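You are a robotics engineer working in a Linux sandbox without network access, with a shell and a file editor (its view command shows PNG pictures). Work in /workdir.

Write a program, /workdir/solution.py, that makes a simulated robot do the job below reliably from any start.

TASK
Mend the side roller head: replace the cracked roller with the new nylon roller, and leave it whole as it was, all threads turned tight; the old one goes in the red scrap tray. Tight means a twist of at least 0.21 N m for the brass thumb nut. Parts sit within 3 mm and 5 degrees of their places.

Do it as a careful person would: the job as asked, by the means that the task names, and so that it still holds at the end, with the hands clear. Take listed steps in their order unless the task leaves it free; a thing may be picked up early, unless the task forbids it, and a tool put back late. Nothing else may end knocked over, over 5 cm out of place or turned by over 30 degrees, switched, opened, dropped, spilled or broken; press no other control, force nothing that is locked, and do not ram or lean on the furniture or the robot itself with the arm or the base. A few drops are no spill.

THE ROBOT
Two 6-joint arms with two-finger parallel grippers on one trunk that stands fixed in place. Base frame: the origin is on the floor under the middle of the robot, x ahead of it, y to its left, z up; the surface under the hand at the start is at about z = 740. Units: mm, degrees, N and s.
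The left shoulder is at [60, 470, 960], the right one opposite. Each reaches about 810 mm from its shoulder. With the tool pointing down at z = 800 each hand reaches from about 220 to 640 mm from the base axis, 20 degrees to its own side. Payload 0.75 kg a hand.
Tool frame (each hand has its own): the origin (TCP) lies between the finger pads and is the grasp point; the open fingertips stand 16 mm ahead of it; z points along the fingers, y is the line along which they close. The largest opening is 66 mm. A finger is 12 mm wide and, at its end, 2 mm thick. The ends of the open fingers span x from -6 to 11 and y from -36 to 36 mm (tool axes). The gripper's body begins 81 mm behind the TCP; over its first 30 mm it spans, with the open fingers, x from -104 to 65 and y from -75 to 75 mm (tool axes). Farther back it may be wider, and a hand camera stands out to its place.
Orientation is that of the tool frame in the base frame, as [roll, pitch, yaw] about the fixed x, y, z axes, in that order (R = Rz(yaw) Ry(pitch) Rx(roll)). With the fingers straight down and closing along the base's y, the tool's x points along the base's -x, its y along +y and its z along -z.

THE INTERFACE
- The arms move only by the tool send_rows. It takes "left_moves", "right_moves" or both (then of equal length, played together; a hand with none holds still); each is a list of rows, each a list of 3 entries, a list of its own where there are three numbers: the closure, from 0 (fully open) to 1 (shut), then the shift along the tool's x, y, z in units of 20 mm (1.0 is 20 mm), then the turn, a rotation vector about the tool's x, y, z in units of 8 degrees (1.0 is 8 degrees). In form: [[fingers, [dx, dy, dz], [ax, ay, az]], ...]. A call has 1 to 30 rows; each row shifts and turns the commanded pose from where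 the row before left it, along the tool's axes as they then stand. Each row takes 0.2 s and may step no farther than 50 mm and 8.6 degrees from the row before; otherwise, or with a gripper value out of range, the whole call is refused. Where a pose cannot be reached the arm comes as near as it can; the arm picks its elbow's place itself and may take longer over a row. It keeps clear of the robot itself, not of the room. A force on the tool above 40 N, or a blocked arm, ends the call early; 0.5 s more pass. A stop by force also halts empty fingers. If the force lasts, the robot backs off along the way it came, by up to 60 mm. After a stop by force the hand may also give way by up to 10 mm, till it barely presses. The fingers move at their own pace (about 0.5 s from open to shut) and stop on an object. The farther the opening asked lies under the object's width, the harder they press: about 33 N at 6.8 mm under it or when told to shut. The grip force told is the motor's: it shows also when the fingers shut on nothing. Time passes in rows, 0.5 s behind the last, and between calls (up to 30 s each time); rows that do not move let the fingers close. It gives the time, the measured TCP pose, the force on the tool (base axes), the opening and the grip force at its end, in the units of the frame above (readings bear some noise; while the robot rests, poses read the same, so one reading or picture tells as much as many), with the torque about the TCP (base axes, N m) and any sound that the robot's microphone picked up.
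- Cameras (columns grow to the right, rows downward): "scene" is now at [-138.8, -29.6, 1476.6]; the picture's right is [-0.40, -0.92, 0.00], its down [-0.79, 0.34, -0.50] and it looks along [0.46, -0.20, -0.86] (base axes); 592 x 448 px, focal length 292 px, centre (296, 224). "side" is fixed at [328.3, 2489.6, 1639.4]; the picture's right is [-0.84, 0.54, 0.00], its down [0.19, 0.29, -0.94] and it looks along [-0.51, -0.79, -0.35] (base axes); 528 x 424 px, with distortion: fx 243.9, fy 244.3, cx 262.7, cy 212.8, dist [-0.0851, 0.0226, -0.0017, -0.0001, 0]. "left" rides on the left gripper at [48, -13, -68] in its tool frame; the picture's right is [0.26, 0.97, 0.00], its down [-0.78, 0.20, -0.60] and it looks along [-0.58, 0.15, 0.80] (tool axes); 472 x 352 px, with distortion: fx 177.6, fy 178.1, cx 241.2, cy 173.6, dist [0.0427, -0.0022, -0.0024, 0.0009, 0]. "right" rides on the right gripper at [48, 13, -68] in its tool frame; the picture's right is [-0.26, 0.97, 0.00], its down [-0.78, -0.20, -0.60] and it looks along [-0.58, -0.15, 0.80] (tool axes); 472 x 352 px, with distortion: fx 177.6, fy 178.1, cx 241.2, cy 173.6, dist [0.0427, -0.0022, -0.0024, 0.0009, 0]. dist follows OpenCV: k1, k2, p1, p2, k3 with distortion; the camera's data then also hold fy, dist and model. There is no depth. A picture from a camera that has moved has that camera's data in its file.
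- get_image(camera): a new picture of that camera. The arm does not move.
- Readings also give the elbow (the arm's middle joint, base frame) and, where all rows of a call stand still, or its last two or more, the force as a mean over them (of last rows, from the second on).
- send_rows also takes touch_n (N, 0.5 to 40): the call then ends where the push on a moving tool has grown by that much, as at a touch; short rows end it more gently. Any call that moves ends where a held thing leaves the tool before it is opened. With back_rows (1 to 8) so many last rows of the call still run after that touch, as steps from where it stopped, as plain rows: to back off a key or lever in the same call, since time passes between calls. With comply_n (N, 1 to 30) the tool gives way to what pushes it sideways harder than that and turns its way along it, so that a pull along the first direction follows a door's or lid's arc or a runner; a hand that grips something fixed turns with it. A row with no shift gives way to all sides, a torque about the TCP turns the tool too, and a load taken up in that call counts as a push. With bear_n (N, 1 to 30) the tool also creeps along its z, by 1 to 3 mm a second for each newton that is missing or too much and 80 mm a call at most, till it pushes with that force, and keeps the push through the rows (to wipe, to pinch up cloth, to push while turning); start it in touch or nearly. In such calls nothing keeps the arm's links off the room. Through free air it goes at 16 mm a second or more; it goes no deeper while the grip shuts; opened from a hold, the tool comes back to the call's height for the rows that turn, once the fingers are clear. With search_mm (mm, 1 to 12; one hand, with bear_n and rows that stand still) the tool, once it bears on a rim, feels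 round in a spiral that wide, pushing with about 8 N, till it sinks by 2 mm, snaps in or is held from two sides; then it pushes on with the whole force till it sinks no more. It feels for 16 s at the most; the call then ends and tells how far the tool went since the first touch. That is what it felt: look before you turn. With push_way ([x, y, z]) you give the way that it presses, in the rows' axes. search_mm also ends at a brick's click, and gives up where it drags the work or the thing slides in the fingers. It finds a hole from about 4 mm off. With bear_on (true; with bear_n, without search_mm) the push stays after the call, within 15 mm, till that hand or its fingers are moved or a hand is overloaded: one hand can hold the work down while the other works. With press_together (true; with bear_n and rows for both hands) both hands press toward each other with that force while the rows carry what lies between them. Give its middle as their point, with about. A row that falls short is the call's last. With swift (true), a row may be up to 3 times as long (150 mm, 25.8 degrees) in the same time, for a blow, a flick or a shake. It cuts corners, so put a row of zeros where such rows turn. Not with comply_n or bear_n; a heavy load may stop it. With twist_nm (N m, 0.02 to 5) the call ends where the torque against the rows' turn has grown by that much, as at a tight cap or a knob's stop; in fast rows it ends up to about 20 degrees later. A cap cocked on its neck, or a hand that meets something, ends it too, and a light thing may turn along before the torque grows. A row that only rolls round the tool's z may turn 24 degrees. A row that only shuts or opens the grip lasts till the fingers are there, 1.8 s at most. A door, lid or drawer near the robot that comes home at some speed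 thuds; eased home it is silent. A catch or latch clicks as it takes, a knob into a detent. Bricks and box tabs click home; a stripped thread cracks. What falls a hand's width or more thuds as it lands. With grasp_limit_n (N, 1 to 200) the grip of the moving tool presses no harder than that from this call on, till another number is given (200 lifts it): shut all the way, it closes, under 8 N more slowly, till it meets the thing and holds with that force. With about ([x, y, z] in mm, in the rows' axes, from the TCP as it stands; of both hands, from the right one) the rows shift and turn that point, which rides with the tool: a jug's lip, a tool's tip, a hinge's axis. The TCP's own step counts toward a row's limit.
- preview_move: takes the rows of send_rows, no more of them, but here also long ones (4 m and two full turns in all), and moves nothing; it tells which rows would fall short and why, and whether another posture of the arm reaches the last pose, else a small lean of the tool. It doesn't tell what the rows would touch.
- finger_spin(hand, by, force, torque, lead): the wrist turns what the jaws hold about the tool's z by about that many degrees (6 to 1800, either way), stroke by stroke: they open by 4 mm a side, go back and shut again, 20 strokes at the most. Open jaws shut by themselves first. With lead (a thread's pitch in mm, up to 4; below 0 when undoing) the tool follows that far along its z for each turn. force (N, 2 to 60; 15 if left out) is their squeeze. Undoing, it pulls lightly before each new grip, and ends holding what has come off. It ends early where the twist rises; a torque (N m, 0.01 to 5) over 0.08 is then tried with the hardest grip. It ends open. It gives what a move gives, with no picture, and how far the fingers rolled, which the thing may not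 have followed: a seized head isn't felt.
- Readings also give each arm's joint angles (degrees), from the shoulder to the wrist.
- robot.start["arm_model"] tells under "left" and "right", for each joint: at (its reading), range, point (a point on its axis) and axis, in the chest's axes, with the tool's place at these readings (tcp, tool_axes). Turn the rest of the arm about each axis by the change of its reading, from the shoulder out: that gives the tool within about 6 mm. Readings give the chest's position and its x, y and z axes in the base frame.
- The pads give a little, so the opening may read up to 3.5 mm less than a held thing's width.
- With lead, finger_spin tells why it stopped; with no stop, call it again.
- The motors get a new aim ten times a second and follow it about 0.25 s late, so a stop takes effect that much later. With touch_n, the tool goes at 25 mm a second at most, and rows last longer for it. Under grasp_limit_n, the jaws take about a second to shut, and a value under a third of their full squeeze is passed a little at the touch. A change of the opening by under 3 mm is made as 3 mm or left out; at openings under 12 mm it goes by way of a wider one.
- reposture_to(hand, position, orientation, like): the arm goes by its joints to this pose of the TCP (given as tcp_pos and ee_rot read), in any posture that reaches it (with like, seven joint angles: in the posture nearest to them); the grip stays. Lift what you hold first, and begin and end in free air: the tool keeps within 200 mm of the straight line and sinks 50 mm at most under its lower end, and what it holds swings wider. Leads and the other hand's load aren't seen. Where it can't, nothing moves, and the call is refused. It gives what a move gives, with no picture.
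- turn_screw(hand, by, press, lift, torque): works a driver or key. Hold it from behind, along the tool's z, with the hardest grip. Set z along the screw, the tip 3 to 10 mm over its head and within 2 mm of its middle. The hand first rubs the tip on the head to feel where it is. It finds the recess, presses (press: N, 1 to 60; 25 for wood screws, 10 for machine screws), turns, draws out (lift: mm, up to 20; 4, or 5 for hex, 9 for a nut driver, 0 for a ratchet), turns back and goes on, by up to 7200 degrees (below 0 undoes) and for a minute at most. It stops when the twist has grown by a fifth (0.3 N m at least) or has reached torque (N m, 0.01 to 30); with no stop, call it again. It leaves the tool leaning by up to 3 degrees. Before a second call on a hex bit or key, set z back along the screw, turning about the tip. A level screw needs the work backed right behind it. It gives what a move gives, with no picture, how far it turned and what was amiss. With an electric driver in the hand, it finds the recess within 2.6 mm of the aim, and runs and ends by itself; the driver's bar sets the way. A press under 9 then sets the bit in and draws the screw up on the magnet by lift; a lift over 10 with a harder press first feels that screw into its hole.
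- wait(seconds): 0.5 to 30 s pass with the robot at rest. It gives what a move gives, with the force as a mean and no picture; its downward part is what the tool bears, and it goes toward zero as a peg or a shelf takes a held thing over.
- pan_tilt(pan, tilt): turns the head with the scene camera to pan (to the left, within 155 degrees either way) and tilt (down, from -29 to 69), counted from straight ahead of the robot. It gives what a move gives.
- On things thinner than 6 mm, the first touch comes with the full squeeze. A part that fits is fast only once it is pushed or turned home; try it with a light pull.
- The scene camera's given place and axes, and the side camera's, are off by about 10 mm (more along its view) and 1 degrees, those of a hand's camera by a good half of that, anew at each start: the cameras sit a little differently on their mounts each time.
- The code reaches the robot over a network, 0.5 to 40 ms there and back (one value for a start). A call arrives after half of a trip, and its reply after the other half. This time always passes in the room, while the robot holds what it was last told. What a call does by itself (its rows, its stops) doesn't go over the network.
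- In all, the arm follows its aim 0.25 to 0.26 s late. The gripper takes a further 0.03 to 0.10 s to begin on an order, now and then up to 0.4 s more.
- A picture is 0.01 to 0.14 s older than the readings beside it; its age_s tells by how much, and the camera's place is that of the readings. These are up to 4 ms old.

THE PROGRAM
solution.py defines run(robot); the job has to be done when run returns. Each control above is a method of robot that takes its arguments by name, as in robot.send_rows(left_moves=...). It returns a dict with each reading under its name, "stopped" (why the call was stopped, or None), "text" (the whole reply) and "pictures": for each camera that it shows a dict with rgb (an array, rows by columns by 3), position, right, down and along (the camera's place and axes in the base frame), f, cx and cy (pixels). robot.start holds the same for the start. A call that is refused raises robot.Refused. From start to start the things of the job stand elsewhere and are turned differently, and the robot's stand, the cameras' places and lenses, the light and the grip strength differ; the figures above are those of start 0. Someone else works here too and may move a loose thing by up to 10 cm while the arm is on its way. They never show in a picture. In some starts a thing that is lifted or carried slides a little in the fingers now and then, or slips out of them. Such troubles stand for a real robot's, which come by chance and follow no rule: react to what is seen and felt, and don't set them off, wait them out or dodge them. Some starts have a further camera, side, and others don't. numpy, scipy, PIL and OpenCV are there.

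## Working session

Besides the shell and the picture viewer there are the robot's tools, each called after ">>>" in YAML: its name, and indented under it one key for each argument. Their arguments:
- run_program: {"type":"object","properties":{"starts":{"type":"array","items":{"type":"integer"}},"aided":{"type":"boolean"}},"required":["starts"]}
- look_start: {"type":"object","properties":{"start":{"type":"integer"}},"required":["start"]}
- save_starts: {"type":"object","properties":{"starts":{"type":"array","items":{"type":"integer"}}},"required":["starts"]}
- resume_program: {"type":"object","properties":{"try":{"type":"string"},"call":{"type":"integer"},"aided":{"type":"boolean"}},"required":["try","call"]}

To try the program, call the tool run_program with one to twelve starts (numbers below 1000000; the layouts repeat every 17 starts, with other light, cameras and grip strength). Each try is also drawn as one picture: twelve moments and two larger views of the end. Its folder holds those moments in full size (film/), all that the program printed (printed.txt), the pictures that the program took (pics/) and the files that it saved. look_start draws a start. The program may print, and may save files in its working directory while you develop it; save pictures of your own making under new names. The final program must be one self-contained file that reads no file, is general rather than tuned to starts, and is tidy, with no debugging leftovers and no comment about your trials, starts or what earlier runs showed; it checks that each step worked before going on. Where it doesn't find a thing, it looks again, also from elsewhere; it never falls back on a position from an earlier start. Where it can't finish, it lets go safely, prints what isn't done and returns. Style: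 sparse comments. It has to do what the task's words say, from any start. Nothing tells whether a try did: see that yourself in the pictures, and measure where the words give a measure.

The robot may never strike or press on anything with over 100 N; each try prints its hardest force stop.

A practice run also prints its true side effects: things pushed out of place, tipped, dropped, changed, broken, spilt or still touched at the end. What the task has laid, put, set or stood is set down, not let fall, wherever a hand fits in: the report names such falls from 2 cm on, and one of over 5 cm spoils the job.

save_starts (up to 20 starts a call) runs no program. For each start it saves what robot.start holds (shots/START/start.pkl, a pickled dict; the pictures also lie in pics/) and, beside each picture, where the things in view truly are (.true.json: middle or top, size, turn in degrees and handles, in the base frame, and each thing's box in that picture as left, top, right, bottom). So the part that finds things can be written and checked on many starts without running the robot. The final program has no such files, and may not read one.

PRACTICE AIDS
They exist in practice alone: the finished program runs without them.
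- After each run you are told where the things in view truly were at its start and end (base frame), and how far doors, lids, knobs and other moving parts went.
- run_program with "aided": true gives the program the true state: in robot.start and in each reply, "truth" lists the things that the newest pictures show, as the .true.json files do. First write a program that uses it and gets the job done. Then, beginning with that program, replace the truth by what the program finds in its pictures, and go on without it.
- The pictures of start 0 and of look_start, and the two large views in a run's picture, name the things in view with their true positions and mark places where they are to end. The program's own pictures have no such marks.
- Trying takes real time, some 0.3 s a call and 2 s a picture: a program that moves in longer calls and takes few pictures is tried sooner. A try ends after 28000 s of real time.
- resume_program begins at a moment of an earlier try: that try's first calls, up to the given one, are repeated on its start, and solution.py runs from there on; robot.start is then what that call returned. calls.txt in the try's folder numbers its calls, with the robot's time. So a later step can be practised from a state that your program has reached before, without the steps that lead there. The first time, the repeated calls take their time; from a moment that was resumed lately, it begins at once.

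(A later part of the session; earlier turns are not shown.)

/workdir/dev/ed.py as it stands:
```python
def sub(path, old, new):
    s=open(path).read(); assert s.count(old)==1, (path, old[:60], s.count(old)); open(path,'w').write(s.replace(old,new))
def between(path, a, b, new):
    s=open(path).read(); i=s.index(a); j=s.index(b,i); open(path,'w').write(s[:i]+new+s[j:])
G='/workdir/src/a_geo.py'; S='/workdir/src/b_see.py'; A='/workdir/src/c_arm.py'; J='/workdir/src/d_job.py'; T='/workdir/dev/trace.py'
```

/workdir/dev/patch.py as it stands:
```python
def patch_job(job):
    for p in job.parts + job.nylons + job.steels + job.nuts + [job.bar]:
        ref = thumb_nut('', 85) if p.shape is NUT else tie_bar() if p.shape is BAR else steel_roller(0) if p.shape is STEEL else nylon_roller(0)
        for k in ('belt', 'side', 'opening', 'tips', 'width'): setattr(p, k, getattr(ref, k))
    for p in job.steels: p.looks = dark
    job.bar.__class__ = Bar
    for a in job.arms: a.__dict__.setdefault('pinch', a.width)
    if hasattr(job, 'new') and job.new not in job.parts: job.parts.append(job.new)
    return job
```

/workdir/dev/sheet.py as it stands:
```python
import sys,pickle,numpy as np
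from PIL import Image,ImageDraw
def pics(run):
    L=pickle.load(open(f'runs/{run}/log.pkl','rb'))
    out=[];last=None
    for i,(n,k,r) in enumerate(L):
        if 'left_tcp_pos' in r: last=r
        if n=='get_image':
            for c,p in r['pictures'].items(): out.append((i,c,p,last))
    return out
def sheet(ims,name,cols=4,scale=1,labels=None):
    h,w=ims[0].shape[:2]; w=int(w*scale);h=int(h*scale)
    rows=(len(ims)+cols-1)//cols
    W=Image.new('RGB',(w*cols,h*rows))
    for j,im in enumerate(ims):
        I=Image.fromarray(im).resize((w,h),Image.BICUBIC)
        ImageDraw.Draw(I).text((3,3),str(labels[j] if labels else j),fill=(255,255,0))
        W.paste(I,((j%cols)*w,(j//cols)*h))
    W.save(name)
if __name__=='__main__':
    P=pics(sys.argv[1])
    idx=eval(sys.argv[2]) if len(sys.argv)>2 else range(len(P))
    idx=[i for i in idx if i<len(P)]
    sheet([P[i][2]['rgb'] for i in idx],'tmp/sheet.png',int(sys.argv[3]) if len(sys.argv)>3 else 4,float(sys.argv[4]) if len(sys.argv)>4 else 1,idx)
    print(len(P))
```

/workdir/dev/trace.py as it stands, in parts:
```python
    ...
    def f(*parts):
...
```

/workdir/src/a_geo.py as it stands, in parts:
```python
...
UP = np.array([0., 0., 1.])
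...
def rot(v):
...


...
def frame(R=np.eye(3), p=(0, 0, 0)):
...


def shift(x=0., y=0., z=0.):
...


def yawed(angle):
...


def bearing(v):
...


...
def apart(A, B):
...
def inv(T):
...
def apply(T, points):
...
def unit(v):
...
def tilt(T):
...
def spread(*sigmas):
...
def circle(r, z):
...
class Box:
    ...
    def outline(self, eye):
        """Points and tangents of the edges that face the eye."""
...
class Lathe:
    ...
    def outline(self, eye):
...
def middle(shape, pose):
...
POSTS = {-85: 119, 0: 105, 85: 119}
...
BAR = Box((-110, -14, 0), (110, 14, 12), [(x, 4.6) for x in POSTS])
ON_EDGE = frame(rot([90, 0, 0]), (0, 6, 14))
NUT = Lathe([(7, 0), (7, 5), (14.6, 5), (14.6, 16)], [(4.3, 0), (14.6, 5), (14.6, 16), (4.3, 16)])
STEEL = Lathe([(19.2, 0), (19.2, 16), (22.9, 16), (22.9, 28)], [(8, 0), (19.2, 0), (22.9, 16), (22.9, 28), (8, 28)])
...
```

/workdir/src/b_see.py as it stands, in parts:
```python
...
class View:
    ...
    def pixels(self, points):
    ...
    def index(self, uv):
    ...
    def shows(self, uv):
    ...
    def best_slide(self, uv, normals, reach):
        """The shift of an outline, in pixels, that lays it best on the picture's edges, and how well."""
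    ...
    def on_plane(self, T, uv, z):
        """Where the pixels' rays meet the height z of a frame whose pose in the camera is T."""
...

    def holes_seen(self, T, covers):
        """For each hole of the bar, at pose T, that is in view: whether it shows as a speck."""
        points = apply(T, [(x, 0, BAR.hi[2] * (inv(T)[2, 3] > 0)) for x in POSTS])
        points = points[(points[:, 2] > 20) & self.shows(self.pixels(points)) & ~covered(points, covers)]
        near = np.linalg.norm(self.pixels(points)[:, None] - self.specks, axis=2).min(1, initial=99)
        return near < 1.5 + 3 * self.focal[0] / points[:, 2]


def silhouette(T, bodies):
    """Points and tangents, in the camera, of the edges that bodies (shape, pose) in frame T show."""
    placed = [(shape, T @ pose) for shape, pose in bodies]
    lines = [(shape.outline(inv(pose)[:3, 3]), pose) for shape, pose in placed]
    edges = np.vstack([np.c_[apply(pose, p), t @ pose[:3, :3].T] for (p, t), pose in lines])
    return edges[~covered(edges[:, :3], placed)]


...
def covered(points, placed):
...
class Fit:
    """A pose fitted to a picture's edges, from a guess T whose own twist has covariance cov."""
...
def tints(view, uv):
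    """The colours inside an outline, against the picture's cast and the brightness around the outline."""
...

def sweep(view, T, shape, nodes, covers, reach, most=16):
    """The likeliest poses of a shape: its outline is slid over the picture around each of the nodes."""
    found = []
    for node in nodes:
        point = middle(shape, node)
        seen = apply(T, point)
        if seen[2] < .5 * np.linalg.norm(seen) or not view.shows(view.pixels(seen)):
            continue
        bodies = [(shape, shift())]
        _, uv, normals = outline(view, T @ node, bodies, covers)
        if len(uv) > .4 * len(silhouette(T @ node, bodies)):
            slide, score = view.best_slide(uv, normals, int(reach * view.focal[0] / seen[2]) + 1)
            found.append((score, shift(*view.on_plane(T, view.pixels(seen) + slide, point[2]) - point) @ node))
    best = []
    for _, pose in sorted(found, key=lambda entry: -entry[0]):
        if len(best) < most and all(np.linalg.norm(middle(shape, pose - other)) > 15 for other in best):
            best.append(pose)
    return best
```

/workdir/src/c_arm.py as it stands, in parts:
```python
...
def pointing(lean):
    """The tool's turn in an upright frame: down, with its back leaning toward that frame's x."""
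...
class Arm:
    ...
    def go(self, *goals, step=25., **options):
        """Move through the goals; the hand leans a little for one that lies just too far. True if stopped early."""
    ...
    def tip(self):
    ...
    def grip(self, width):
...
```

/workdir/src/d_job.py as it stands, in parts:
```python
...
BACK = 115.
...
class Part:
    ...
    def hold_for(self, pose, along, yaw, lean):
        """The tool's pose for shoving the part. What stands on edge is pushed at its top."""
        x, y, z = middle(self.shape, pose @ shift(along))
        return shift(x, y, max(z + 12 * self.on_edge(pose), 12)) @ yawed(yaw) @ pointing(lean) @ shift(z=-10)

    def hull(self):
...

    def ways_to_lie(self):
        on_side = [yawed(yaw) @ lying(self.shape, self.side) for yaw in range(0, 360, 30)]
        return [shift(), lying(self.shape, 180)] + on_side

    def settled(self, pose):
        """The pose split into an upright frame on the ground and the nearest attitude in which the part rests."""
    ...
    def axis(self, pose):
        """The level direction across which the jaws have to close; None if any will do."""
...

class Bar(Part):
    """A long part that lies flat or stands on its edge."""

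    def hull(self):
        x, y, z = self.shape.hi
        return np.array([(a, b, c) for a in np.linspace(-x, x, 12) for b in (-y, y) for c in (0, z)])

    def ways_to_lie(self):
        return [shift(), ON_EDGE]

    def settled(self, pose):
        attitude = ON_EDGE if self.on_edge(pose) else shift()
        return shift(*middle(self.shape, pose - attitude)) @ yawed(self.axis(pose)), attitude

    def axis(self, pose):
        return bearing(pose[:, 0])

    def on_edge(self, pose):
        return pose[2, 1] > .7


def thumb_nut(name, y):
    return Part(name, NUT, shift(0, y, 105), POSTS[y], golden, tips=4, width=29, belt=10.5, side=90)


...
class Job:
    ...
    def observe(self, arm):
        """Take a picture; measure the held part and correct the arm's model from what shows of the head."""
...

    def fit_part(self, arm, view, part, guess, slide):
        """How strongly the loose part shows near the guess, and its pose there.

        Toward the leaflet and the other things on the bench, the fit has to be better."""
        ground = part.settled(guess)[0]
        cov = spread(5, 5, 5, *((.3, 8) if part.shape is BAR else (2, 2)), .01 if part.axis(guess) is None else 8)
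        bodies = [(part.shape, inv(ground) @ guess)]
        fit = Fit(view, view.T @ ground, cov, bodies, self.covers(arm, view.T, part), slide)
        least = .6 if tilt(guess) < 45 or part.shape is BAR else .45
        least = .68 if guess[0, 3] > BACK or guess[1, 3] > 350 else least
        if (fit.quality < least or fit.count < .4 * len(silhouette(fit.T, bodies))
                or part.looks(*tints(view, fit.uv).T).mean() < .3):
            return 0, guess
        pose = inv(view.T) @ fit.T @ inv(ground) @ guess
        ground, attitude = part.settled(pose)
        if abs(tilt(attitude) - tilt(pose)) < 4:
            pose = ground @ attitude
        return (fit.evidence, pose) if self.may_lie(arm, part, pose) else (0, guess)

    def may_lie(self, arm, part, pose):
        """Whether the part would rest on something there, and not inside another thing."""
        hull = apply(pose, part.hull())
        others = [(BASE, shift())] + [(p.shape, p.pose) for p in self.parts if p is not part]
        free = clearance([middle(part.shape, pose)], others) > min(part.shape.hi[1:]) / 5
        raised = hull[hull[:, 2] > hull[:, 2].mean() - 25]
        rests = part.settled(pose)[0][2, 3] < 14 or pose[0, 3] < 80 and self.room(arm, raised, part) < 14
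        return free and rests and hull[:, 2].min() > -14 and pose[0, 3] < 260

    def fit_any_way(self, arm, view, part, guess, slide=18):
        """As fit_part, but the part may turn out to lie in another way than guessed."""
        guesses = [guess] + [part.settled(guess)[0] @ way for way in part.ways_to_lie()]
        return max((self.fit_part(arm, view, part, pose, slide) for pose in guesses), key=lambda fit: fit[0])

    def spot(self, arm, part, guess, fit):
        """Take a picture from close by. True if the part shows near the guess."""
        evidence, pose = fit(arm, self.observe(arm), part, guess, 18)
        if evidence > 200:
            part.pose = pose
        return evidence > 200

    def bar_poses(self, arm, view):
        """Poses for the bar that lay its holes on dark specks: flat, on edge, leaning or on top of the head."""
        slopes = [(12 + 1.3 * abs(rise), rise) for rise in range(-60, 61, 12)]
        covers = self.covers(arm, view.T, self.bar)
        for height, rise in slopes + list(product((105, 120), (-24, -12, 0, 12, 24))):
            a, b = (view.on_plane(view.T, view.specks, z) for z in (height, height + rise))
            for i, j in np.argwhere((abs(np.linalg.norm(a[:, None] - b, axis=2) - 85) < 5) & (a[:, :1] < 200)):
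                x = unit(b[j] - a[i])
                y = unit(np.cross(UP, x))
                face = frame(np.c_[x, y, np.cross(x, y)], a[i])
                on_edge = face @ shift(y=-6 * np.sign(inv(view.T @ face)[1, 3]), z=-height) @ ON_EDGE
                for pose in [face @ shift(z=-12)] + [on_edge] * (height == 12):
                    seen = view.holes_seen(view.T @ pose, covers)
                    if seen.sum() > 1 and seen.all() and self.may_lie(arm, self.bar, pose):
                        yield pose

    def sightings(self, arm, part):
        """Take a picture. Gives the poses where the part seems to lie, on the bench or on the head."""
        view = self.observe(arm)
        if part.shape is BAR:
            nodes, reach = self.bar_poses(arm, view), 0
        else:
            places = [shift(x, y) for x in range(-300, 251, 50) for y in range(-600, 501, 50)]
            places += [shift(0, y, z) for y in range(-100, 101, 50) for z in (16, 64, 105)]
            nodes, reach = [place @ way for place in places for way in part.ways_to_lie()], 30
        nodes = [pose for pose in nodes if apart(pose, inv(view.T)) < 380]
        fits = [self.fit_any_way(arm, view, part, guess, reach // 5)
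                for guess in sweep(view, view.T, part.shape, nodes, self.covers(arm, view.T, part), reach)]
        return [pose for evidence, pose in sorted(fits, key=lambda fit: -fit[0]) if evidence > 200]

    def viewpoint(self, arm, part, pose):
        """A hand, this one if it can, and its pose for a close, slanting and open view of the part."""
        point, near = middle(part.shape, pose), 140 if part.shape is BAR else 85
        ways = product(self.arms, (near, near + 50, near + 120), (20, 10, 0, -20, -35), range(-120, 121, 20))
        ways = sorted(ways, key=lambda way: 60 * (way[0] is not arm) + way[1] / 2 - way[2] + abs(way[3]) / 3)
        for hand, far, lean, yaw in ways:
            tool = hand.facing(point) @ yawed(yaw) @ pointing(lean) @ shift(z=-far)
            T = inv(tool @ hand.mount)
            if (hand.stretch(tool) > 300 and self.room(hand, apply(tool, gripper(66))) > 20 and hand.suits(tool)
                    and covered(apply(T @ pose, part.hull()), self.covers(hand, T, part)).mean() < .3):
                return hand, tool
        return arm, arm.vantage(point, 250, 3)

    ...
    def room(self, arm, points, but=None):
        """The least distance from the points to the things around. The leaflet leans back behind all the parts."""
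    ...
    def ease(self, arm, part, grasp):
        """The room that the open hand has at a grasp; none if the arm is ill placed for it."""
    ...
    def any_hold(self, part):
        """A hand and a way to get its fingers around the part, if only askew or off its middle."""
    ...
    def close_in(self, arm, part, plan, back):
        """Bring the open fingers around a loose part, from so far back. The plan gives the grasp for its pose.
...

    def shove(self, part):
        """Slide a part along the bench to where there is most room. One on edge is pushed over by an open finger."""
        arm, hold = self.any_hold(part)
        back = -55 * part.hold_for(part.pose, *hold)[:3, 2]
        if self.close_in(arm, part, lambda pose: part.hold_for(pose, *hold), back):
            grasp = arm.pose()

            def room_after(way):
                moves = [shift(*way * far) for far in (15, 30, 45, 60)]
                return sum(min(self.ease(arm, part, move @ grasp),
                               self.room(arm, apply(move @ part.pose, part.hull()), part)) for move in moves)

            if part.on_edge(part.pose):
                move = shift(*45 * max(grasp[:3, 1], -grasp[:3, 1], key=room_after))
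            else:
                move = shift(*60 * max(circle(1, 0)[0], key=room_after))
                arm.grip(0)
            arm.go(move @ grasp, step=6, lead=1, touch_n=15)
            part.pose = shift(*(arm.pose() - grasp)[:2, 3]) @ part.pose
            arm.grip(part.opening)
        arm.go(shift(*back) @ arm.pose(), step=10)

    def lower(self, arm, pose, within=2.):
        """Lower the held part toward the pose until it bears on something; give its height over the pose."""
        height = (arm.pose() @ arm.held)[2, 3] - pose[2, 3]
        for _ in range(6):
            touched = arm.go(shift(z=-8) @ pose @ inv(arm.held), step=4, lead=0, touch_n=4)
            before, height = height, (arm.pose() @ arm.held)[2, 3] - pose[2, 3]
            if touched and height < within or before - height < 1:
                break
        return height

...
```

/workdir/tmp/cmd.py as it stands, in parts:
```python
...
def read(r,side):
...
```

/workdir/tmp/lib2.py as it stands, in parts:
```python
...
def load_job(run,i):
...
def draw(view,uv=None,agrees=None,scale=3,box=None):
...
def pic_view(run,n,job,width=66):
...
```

View /workdir/tmp/sheet.png

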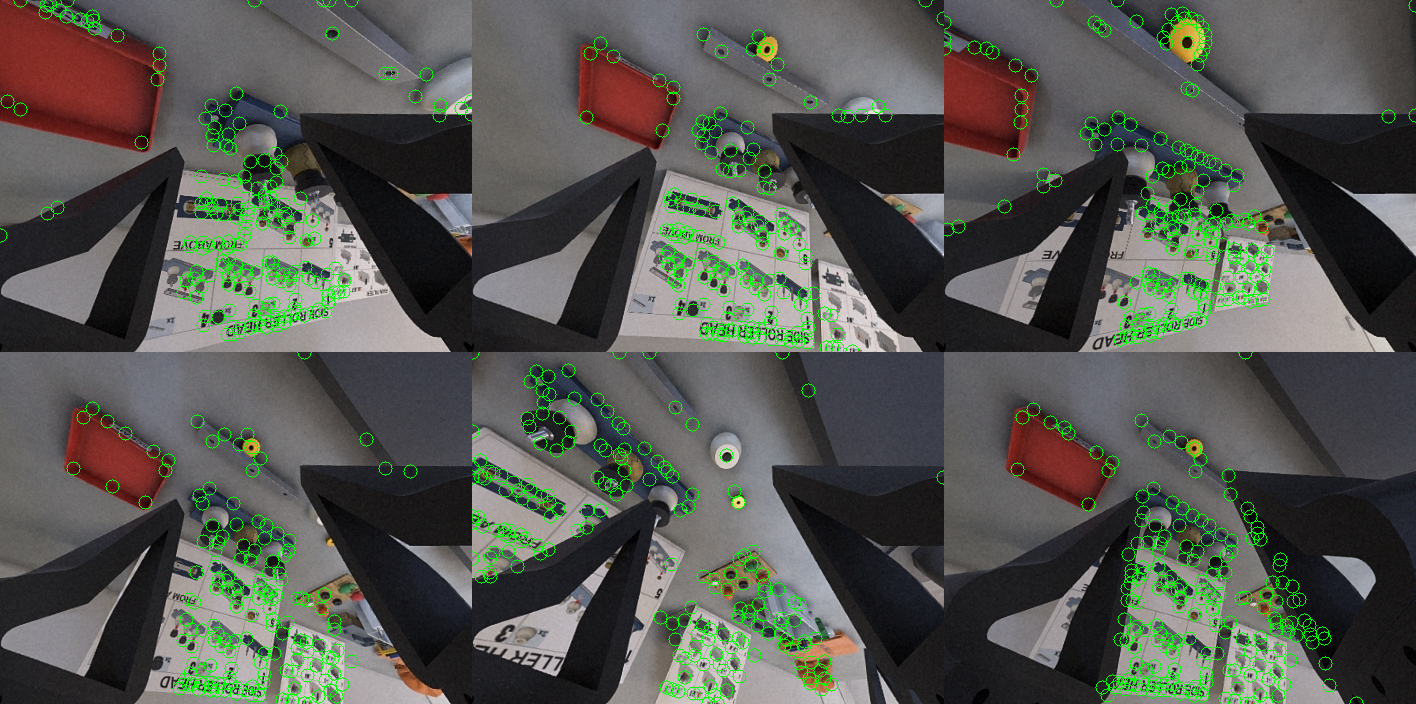

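```bash
cd /workdir; cat > tmp/e3.py <<'E'
exec(open('/workdir/dev/ed.py').read())
between(S,"    @cached_property","    def holes_seen",'''    @cached_property
    def specks(self):
        """The middles of the small spots that are darker than a whole ring around them."""
        light, found = self.image.mean(2) + 10, False
        for r in (3, 5, 8, 13):
            ring = cv2.circle(np.zeros((2 * r + 1, 2 * r + 1), np.uint8), (r, r), r, 1)
            found = found | (cv2.blur(light, (r // 4 * 2 + 1,) * 2) < .88 * cv2.erode(light, ring))
        return cv2.connectedComponentsWithStats((found & ~self.hidden).astype(np.uint8))[3][1:]

''')
E
python tmp/e3.py; python tmp/sp.py
```

```text
179 83 98 2.0 [(array([ 10., -65.,  99.]), 8), (array([  40., -130.,   99.]), 16), (array([66., 63., 99.]), 17), (array([  58., -123.,   99.]), 17)]
181 74 25 1.0 [(array([-129.,    1.,    6.]), 0), (array([-125.,  -86.,    6.]), 0), (array([-128.,  -89.,   22.]), 8), (array([78., 90., 99.]), 17)]
184 76 104 2.0 [(array([-133.,  -91.,   22.]), 9), (array([-127.,  -82.,    6.]), 0), (array([-64.,  94., 114.]), 0), (array([-43., 138.,  99.]), 0)]
194 85 23 1.4 [(array([-126.,  -89.,    6.]), 0), (array([-129.,  -89.,   22.]), 8), (array([-134.,  -92.,   37.]), 17), (array([-26., -20.,  86.]), 44)]
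203 66 16 1.2 [(array([-77.,  90., 114.]), 16), (array([-65.,  96.,  99.]), 8), (array([-50.,  27.,  22.]), 8), (array([-67.,  26.,  70.]), 36)]
239 90 21 1.5 [(array([-26., -22.,  86.]), 44), (array([-23., -99.,  86.]), 43), (array([-36.,  75.,  69.]), 34), (array([ -32., -105.,   99.]), 9)]
```

View /workdir/tmp/sheet.png

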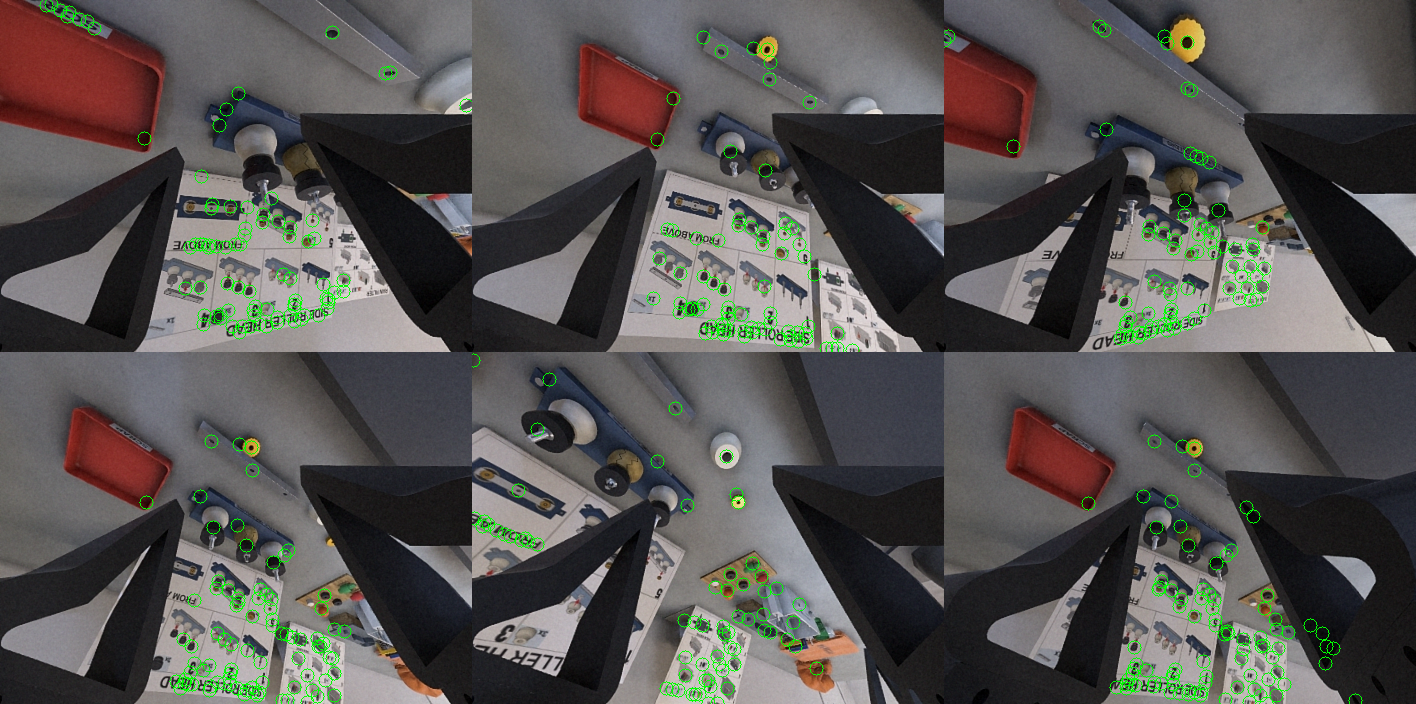

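```bash
cd /workdir; cat > tmp/e4.py <<'E'
exec(open('/workdir/dev/ed.py').read())
between(S,"    def holes_seen","def silhouette",'''    def holes_seen(self, T, covers):
        """For each hole of the bar, at pose T, that is in plain view: whether it shows as a speck."""
        points = apply(T, [(x, 0, BAR.hi[2] * (inv(T)[2, 3] > 0)) for x in POSTS])
        plain = (points[:, 2] > 20) & (abs(unit(points) @ T[:3, 2]) > .3) & self.shows(self.pixels(points))
        points = points[plain & ~covered(points, covers)]
        near = np.linalg.norm(self.pixels(points)[:, None] - self.specks, axis=2).min(1, initial=99)
        return near < 1.5 + 3 * self.focal[0] / points[:, 2]


''')
s=open(S).read(); s=s[:s.index("def sweep(")]+'''def distinct(shape, scored):
    """The best of the scored poses, one for each place."""
    best = []
    for _, pose in sorted(scored, key=lambda entry: -entry[0]):
        if all(np.linalg.norm(middle(shape, pose - other)) > 15 for other in best):
            best.append(pose)
    return best


def sweep(view, T, shape, nodes, covers):
    """The likeliest poses of a shape: its outline is slid over the picture around each of the nodes."""
    found = []
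    for node in nodes:
        point = middle(shape, node)
        seen = apply(T, point)
        if seen[2] < .5 * np.linalg.norm(seen) or not view.shows(view.pixels(seen)):
            continue
        bodies = [(shape, shift())]
        _, uv, normals = outline(view, T @ node, bodies, covers)
        if len(uv) > .4 * len(silhouette(T @ node, bodies)):
            slide, score = view.best_slide(uv, normals, int(30 * view.focal[0] / seen[2]) + 1)
            found.append((score, shift(*view.on_plane(T, view.pixels(seen) + slide, point[2]) - point) @ node))
    return distinct(shape, found)[:16]
'''; open(S,'w').write(s)
sub(J,'''    def ways_to_lie(self):
        return [shift(), ON_EDGE]

''','')
between(J,"    def fit_part(self","    def may_lie",'''    def fit_part(self, arm, view, part, guess, slide):
        """How strongly the loose part shows near the guess, and its pose there.

        Toward the leaflet and the other things on the bench, the fit has to be better."""
        ground, covers = part.settled(guess)[0], self.covers(arm, view.T, part)
        cov = spread(5, 5, 5, *((.3, 8) if part.shape is BAR else (2, 2)), .01 if part.axis(guess) is None else 8)
        bodies = [(part.shape, inv(ground) @ guess)]
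        fit = Fit(view, view.T @ ground, cov, bodies, covers, slide)
        least = .68 if guess[0, 3] > BACK or guess[1, 3] > 350 else .6 if tilt(guess) < 45 else .45
        if (fit.quality < least or fit.count < .4 * len(silhouette(fit.T, bodies))
                or part.looks(*tints(view, fit.uv).T).mean() < .3):
            return 0, guess
        pose = inv(view.T) @ fit.T @ inv(ground) @ guess
        holes = view.holes_seen(view.T @ pose, covers) if part.shape is BAR else []
        ground, attitude = part.settled(pose)
        if abs(tilt(attitude) - tilt(pose)) < 4:
            pose = ground @ attitude
        if sum(holes) < len(holes) / 2 or not self.may_lie(arm, part, pose):
            return 0, guess
        return fit.evidence * (1 + sum(holes)), pose

''')
between(J,"    def fit_any_way(self","    def spot",'''    def fit_any_way(self, arm, view, part, guess, slide):
        """As fit_part, but the part may turn out to lie in another way than guessed."""
        if part.shape is BAR:
            others = [(pose, 0) for pose in self.bar_poses(arm, view) if apart(pose, guess) < 50]
        else:
            others = [(part.settled(guess)[0] @ way, slide) for way in part.ways_to_lie()]
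        return max((self.fit_part(arm, view, part, *start) for start in [(guess, slide)] + others),
                   key=lambda fit: fit[0])

''')
sub(J,"""                    seen = view.holes_seen(view.T @ pose, covers)
                    if seen.sum() > 1 and seen.all() and self.may_lie(arm, self.bar, pose):""","""                    if view.holes_seen(view.T @ pose, covers).sum() > 1 and self.may_lie(arm, self.bar, pose):""")
between(J,"    def sightings(self","    def viewpoint",'''    def sightings(self, arm, part):
        """Take a picture from afar. Gives the poses where the part seems to lie, on the bench or on the head."""
        view = self.observe(arm)
        if part.shape is BAR:
            fits = [self.fit_part(arm, view, part, pose, 0) for pose in self.bar_poses(arm, view)]
        else:
            places = [shift(x, y) for x in range(-300, 251, 50) for y in range(-600, 501, 50)]
            places += [shift(0, y, z) for y in range(-100, 101, 50) for z in (16, 64, 105)]
            nodes = [place @ way for place in places for way in part.ways_to_lie() if apart(place, inv(view.T)) < 380]
            fits = [self.fit_any_way(arm, view, part, guess, 6)
                    for guess in sweep(view, view.T, part.shape, nodes, self.covers(arm, view.T, part))]
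        return distinct(part.shape, [fit for fit in fits if fit[0] > 200])

''')
E
python tmp/e4.py; python tmp/r111.py
```

```text
179 True [(array([ 25.,  18., 113.]), 4, 43, np.float64(0.63), 2494)] 4.9s
181 True [(array([78., 90., 98.]), 15, 34, np.float64(0.63), 2295), (array([-127.,   -0.,    6.]), 0, -87, np.float64(0.66), 2022)] 2.3s
184 True [] 5.3s
194 True [] 4.0s
203 True [] 2.6s
239 True [] 5.8s
```

```bash
cd /workdir; cat > tmp/sp2.py <<'E'
exec(open('/workdir/tmp/lib2.py').read())
job=load_job('042_start111',4); job.bar.on_head=False; job.nuts[0].pose=shift(-152,-121); ims=[]
for n in (179,181,184,194,239):
    arm=pic_view('041_start111',n,job,48 if n<217 else 66); v=job.observe(arm); cov=job.covers(arm,v.T,job.bar)
    true=shift(-130,-88)@yawed(93)@ON_EDGE
    pts=apply(v.T@true,[(x,0,12*(inv(v.T@true)[2,3]>0)) for x in POSTS]); print(n,'true holes',v.pixels(pts).round(1).tolist(),v.holes_seen(v.T@true,cov),(unit(pts)@(v.T@true)[:3,2]).round(2))
    print('   nearest',[v.specks[np.linalg.norm(v.specks-u,axis=1).argmin()].round(1).tolist() for u in v.pixels(pts)])
    for p in [true]+[p for p in job.bar_poses(arm,v) if apart(p,true)<30]:
        g=job.bar.settled(p)[0]; f=Fit(v,v.T@g,spread(5,5,5,.3,8,8),[(BAR,inv(g)@p)],cov,0); q=inv(v.T)@f.T@inv(g)@p
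        print('   ',middle(BAR,p).round(),round(tilt(p)),'->',middle(BAR,q).round(),round(f.quality,2),round(f.evidence),f.count,v.holes_seen(v.T@q,cov),job.bar.looks(*tints(v,f.uv).T).mean().round(2),job.may_lie(arm,job.bar,q),job.fit_part(arm,v,job.bar,p,0)[0])
        if p is true: ims.append(draw(v,f.uv,f.agrees,2,(120,0,440,170)))
cv2.imwrite('tmp/sheet.png',np.vstack([np.hstack(ims[i:i+2]) for i in (0,2)])[...,::-1])
E
python tmp/sp2.py
```

```text
179 true holes [[245.9, -53.9], [338.4, 19.0], [396.6, 61.4]] [] [0.06 0.05 0.04]
   nearest [[332.0, 32.5], [332.0, 32.5], [389.6, 72.5]]
    [-130.  -88.   14.] 90 -> [-132.  -89.   12.] 0.37 1670 195 [] 1.0 True 0
    [-128.  -84.    6.] 0 -> [-129.  -84.    6.] 0.28 70 192 [ True  True] 1.0 True 0
    [-128.  -84.    6.] 0 -> [-129.  -84.    6.] 0.27 220 147 [ True  True] 1.0 True 0
    [-128.  -95.   22.] 8 -> [-126.  -94.   21.] 0.16 -159 189 [ True  True] 0.89 True 0
181 true holes [[251.5, 44.9], [299.4, 72.6], [340.4, 95.5]] [] [0.04 0.04 0.03]
   nearest [[249.0, 50.6], [297.0, 79.0], [337.3, 101.6]]
    [-130.  -88.   14.] 90 -> [-131.  -89.   14.] 0.73 3665 318 [] 1.0 True 3665.169
    [-129.  -95.   37.] 17 -> [-128.  -93.   35.] 0.37 1013 290 [False  True  True] 1.0 True 0
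    [-128.  -90.   22.] 8 -> [-128.  -89.   19.] 0.44 1303 294 [False  True  True] 1.0 True 0
    [-127.  -85.    6.] 0 -> [-127.  -88.    9.] 0.4 1153 292 [ True  True  True] 1.0 True 0
    [-127.  -85.    6.] 0 -> [-127.  -88.    8.] 0.41 1223 292 [ True  True  True] 1.0 True 0
    [-146. -103.   22.] 8 -> [-146. -101.   22.] 0.27 391 292 [False  True  True] 1.0 True 0
    [-128.  -92.   22.] 8 -> [-128.  -89.   16.] 0.42 1629 311 [ True  True  True] 1.0 True 0
184 true holes [[159.7, 13.5], [249.7, 79.5], [302.3, 116.6]] [False False] [0.35 0.32 0.27]
   nearest [[155.1, 25.9], [242.7, 87.7], [265.0, 162.0]]
    [-130.  -88.   14.] 90 -> [-133.  -87.   15.] 0.39 744 216 [False False] 1.0 True 0
    [-132.  -89.   22.] 8 -> [-130.  -91.   20.] 0.32 1174 197 [ True  True] 0.99 True 0
    [-132.  -89.   22.] 8 -> [-130.  -91.   21.] 0.3 1114 197 [ True  True] 0.99 True 0
    [-124.  -88.    6.] 0 -> [-124.  -89.    3.] 0.39 1421 210 [ True  True] 1.0 True 0
    [-118.  -88.   14.] 90 -> [-120.  -88.   15.] 0.44 992 217 [ True  True] 1.0 True 0
    [-124.  -88.    6.] 0 -> [-125.  -89.    3.] 0.38 1386 212 [ True  True] 1.0 True 0
    [-118.  -88.   14.] 90 -> [-120.  -88.   15.] 0.44 991 218 [ True  True] 1.0 True 0
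    [-125.  -82.    6.] 0 -> [-126.  -79.    8.] 0.33 1353 213 [ True False] 1.0 True 0
    [-130.  -94.   22.] 8 -> [-129.  -93.   24.] 0.3 104 161 [ True  True] 0.8 True 0
    [-132.  -91.   22.] 8 -> [-132.  -92.   19.] 0.28 588 229 [ True  True] 1.0 True 0
    [-131.  -91.   22.] 9 -> [-129.  -92.   18.] 0.36 1766 240 [ True  True] 1.0 True 0
    [-131.  -89.   22.] 9 -> [-129.  -89.   23.] 0.22 -330 215 [ True  True] 0.79 True 0
    [-131.  -89.   22.] 8 -> [-128.  -88.   22.] 0.3 136 164 [ True  True] 0.89 True 0
    [-136. -101.   37.] 16 -> [-137. -100.   38.] 0.31 -67 158 [ True  True] 0.93 True 0
    [-136.  -99.   37.] 17 -> [-138.  -99.   39.] 0.11 -1008 305 [False  True  True] 0.89 True 0
    [-137.  -96.   37.] 17 -> [-139.  -98.   37.] 0.29 199 157 [ True False] 0.9 True 0
194 true holes [[214.4, 83.9], [254.6, 113.5], [287.5, 137.2]] [] [0.25 0.24 0.22]
   nearest [[211.1, 88.9], [251.7, 118.1], [251.7, 118.1]]
    [-130.  -88.   14.] 90 -> [-135.  -89.   14.] 0.37 973 218 [] 1.0 True 0
    [-134.  -94.   37.] 17 -> [-134.  -93.   37.] 0.43 1195 221 [ True  True] 1.0 True 0
    [-130.  -90.   22.] 8 -> [-130.  -90.   21.] 0.46 1310 219 [ True  True] 1.0 True 0
    [-125.  -86.    6.] 0 -> [-127.  -89.    9.] 0.48 1520 221 [ True  True] 1.0 True 0
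    [-130.  -92.   22.] 8 -> [-130.  -89.   20.] 0.45 1168 238 [ True  True] 1.0 True 0
239 true holes [[213.2, 84.6], [253.4, 114.1], [286.2, 137.8]] [] [0.26 0.25 0.23]
   nearest [[210.0, 89.0], [250.5, 118.5], [302.0, 155.0]]
    [-130.  -88.   14.] 90 -> [-135.  -90.   14.] 0.27 523 298 [] 1.0 True 0
    [-135.  -95.   37.] 17 -> [-134.  -92.   36.] 0.41 1125 294 [False  True  True] 1.0 True 0
    [-130.  -91.   22.] 8 -> [-130.  -90.   21.] 0.4 827 298 [False  True  True] 1.0 True 0
    [-131.  -92.   22.] 8 -> [-132.  -91.   21.] 0.15 -488 295 [False  True  True] 1.0 True 0
    [-126.  -87.    6.] 0 -> [-127.  -89.    8.] 0.38 903 292 [False  True  True] 1.0 True 0
    [-130.  -92.   22.] 8 -> [-130.  -90.   21.] 0.37 998 318 [False  True  True] 1.0 True 0
```

View /workdir/tmp/sheet.png

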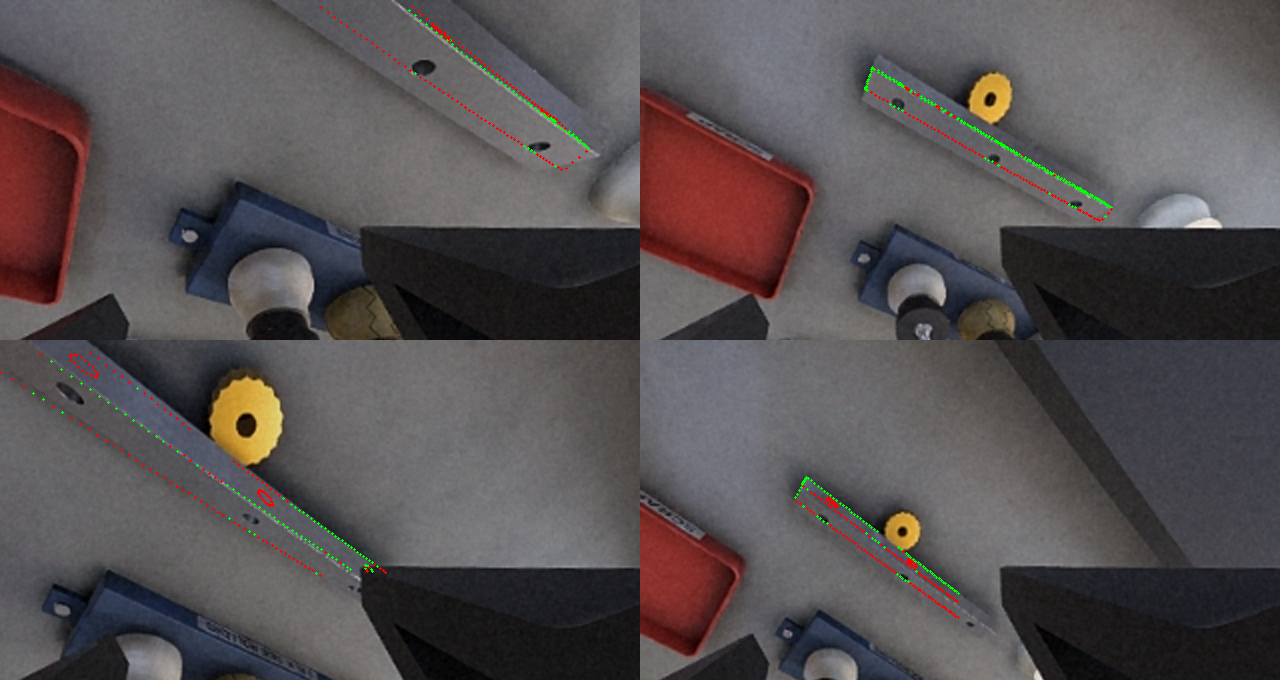

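```bash
cd /workdir; cat > tmp/e5.py <<'E'
exec(open('/workdir/dev/ed.py').read())
sub(G,"ON_EDGE = frame(rot([90, 0, 0]), (0, 6, 14))\n","")
between(J,"class Bar(Part):","def thumb_nut",'''class Bar(Part):
    """A long part that is gripped across its width."""

    def hull(self):
        x, y, z = self.shape.hi
        return np.array([(a, b, c) for a in np.linspace(-x, x, 12) for b in (-y, y) for c in (0, z)])

    def settled(self, pose):
        return shift(*middle(self.shape, pose - shift())) @ yawed(self.axis(pose)), shift()

    def axis(self, pose):
        return bearing(pose[:, 0])

    def on_edge(self, pose):
        return abs(pose[2, 1]) > .25


''')
sub(J,'''        """The tool's pose for shoving the part. What stands on edge is pushed at its top."""
        x, y, z = middle(self.shape, pose @ shift(along))
        return shift(x, y, max(z + 12 * self.on_edge(pose), 12)) @ yawed(yaw) @ pointing(lean) @ shift(z=-10)
''','''        """The tool's pose for shoving the part."""
        x, y, z = middle(self.shape, pose @ shift(along))
        return shift(x, y, max(z - 3, 11)) @ yawed(yaw) @ pointing(lean) @ shift(z=-10)
''')
sub(J,"        cov = spread(5, 5, 5, *((.3, 8) if part.shape is BAR else (2, 2)), .01 if part.axis(guess) is None else 8)\n",
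"""        rocks = (12 if part.on_edge(guess) else .3, 8) if part.shape is BAR else (2, 2)
        cov = spread(5, 5, 5, *rocks, .01 if part.axis(guess) is None else 8)
""")
between(J,"    def bar_poses(self","    def sightings",'''    def bar_poses(self, arm, view):
        """Poses for the bar that lay its holes on dark specks: flat, on edge, leaning or on top of the head."""
        slopes = [(14 + 1.3 * abs(rise), rise) for rise in range(-60, 61, 12)]
        covers = self.covers(arm, view.T, self.bar)
        for height, rise in slopes + list(product((105, 120), (-24, -12, 0, 12, 24))):
            a, b = (view.on_plane(view.T, view.specks, z) for z in (height, height + rise))
            for i, j in np.argwhere((abs(np.linalg.norm(a[:, None] - b, axis=2) - 85) < 5) & (a[:, :1] < 200)):
                x = unit(b[j] - a[i])
                y = unit(np.cross(UP, x))
                for roll in range(-90, 91, 30) if height < 20 else (0,):
                    pose = frame(np.c_[x, y, np.cross(x, y)] @ rot([roll, 0, 0]), a[i]) @ shift(z=-12)
                    if view.holes_seen(view.T @ pose, covers).sum() > 1 and self.may_lie(arm, self.bar, pose):
                        yield pose

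''')
between(J,"    def shove(self","    def lower(self",'''    def shove(self, part):
        """Slide a part along the bench to where there is most room. A bar that stands on edge is pushed over."""
        arm, hold = self.any_hold(part)
        back = -55 * part.hold_for(part.pose, *hold)[:3, 2]

        def room_after(way):
            return sum(min(self.ease(arm, part, shift(*way * far) @ arm.pose()),
                           self.room(arm, apply(part.pose, part.hull()) + way * far, part)) for far in (15, 30, 45, 60))

        def slide(ways, far):
            before = arm.pose()
            arm.go(shift(*far * max(ways, key=room_after)) @ before, step=6, lead=1, touch_n=15)
            part.pose = shift(*(arm.pose() - before)[:2, 3]) @ part.pose

        if self.close_in(arm, part, lambda pose: part.hold_for(pose, *hold), back):
            width = arm.grip(0)
            slide(circle(1, 0)[0], 60)
            arm.grip(part.opening)
            if part.shape is BAR and width < 20:
                self.rise(arm, 21 - (arm.pose() @ arm.tip())[2, 3])
                slide([arm.pose()[:3, 1], -arm.pose()[:3, 1]], 45)
        arm.go(shift(*back) @ arm.pose(), step=10)

''')
E
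python tmp/e5.py; cat > tmp/sp2.py <<'E'
exec(open('/workdir/tmp/lib2.py').read())
job=load_job('042_start111',4); job.bar.on_head=False; ims=[]
for n in (179,181,184,194,239):
    arm=pic_view('041_start111',n,job,48 if n<217 else 66); v=job.observe(arm); cov=job.covers(arm,v.T,job.bar)
    true=shift(-130,-88); R=[]; t=time.time(); P=list(job.bar_poses(arm,v)); print(n,len(P),round(time.time()-t,1))
    for p in [p for p in P if apart(p,true)<30]:
        g=job.bar.settled(p)[0]; f=Fit(v,v.T@g,spread(5,5,5,12 if job.bar.on_edge(p) else .3,8,8),[(BAR,inv(g)@p)],cov,0); q=inv(v.T)@f.T@inv(g)@p
        R.append((f.evidence,f,p,q))
    R.sort(key=lambda r:-r[0])
    for e,f,p,q in R[:4]: print('   ',middle(BAR,p).round(),round(tilt(p)),'->',middle(BAR,q).round(),round(tilt(q)),round(f.quality,2),round(f.evidence),f.count,v.holes_seen(v.T@q,cov),job.may_lie(arm,job.bar,q),job.fit_part(arm,v,job.bar,p,0)[0])
    f=R[0][1]; ims.append(draw(v,f.uv,f.agrees,2,(120,0,440,170)))
cv2.imwrite('tmp/sheet.png',np.vstack([np.hstack(ims[i:i+2]) for i in (0,2)])[...,::-1])
E
python tmp/sp2.py
```

```text
179 86 2.2
    [-131.  -85.    9.] 30 -> [-131.  -86.   10.] 42 0.96 4573 186 [ True  True] True 13718.7802734375
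    [-131.  -85.    9.] 30 -> [-131.  -86.   10.] 42 0.96 4573 186 [ True  True] True 13718.4140625
    [-123.  -85.   11.] 60 -> [-123.  -86.   11.] 54 0.5 1791 219 [ True  True] True 5373.4273681640625
    [-123.  -85.   11.] 60 -> [-123.  -86.    9.] 53 0.49 1689 219 [ True  True] True 5067.05126953125
181 63 1.1
    [-132.  -86.   11.] 60 -> [-131.  -88.   12.] 42 0.89 5493 297 [ True  True  True] True 21973.6875
    [-132.  -86.   11.] 60 -> [-131.  -88.   12.] 42 0.89 5493 297 [ True  True  True] True 21973.30078125
    [-130.  -86.    9.] 30 -> [-131.  -88.   11.] 42 0.89 5387 297 [ True  True  True] True 21547.73828125
    [-130.  -86.    9.] 30 -> [-131.  -88.   11.] 42 0.89 5387 297 [ True  True  True] True 21547.65625
184 114 2.3
    [-129.  -83.    9.] 30 -> [-129.  -86.    9.] 39 0.62 2720 213 [ True  True] True 8160.126708984375
    [-128.  -89.    9.] 30 -> [-130.  -88.   12.] 37 0.67 2709 206 [ True  True] True 8127.383056640625
    [-128.  -89.    9.] 30 -> [-130.  -88.   12.] 37 0.67 2706 206 [ True  True] True 8119.045166015625
    [-122.  -89.    9.] 30 -> [-126.  -88.    8.] 31 0.42 1804 234 [ True  True] False 0
194 81 1.4
    [-129.  -87.    9.] 30 -> [-129.  -89.   11.] 37 0.67 2873 224 [ True  True] True 8617.773193359375
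    [-126.  -87.    8.] 0 -> [-128.  -89.   10.] 0 0.51 1896 230 [ True  True] True 0
    [-130.  -93.   24.] 8 -> [-131.  -92.   21.] 12 0.49 1639 260 [ True  True] True 0
    [-130.  -91.   24.] 8 -> [-131.  -90.   23.] 10 0.46 1447 226 [ True  True] True 0
239 123 1.8
    [-129.  -87.    9.] 30 -> [-130.  -88.   12.] 38 0.67 2567 297 [False  True  True] True 7699.716064453125
    [-126.  -87.    8.] 0 -> [-128.  -89.   11.] 3 0.42 1301 300 [False  True  True] True 0
    [-123.  -87.    9.] 30 -> [-127.  -89.    9.] 28 0.43 1113 313 [False  True  True] True 0
    [-135.  -95.   39.] 17 -> [-135.  -93.   40.] 18 0.38 1098 294 [False  True  True] True 0
```

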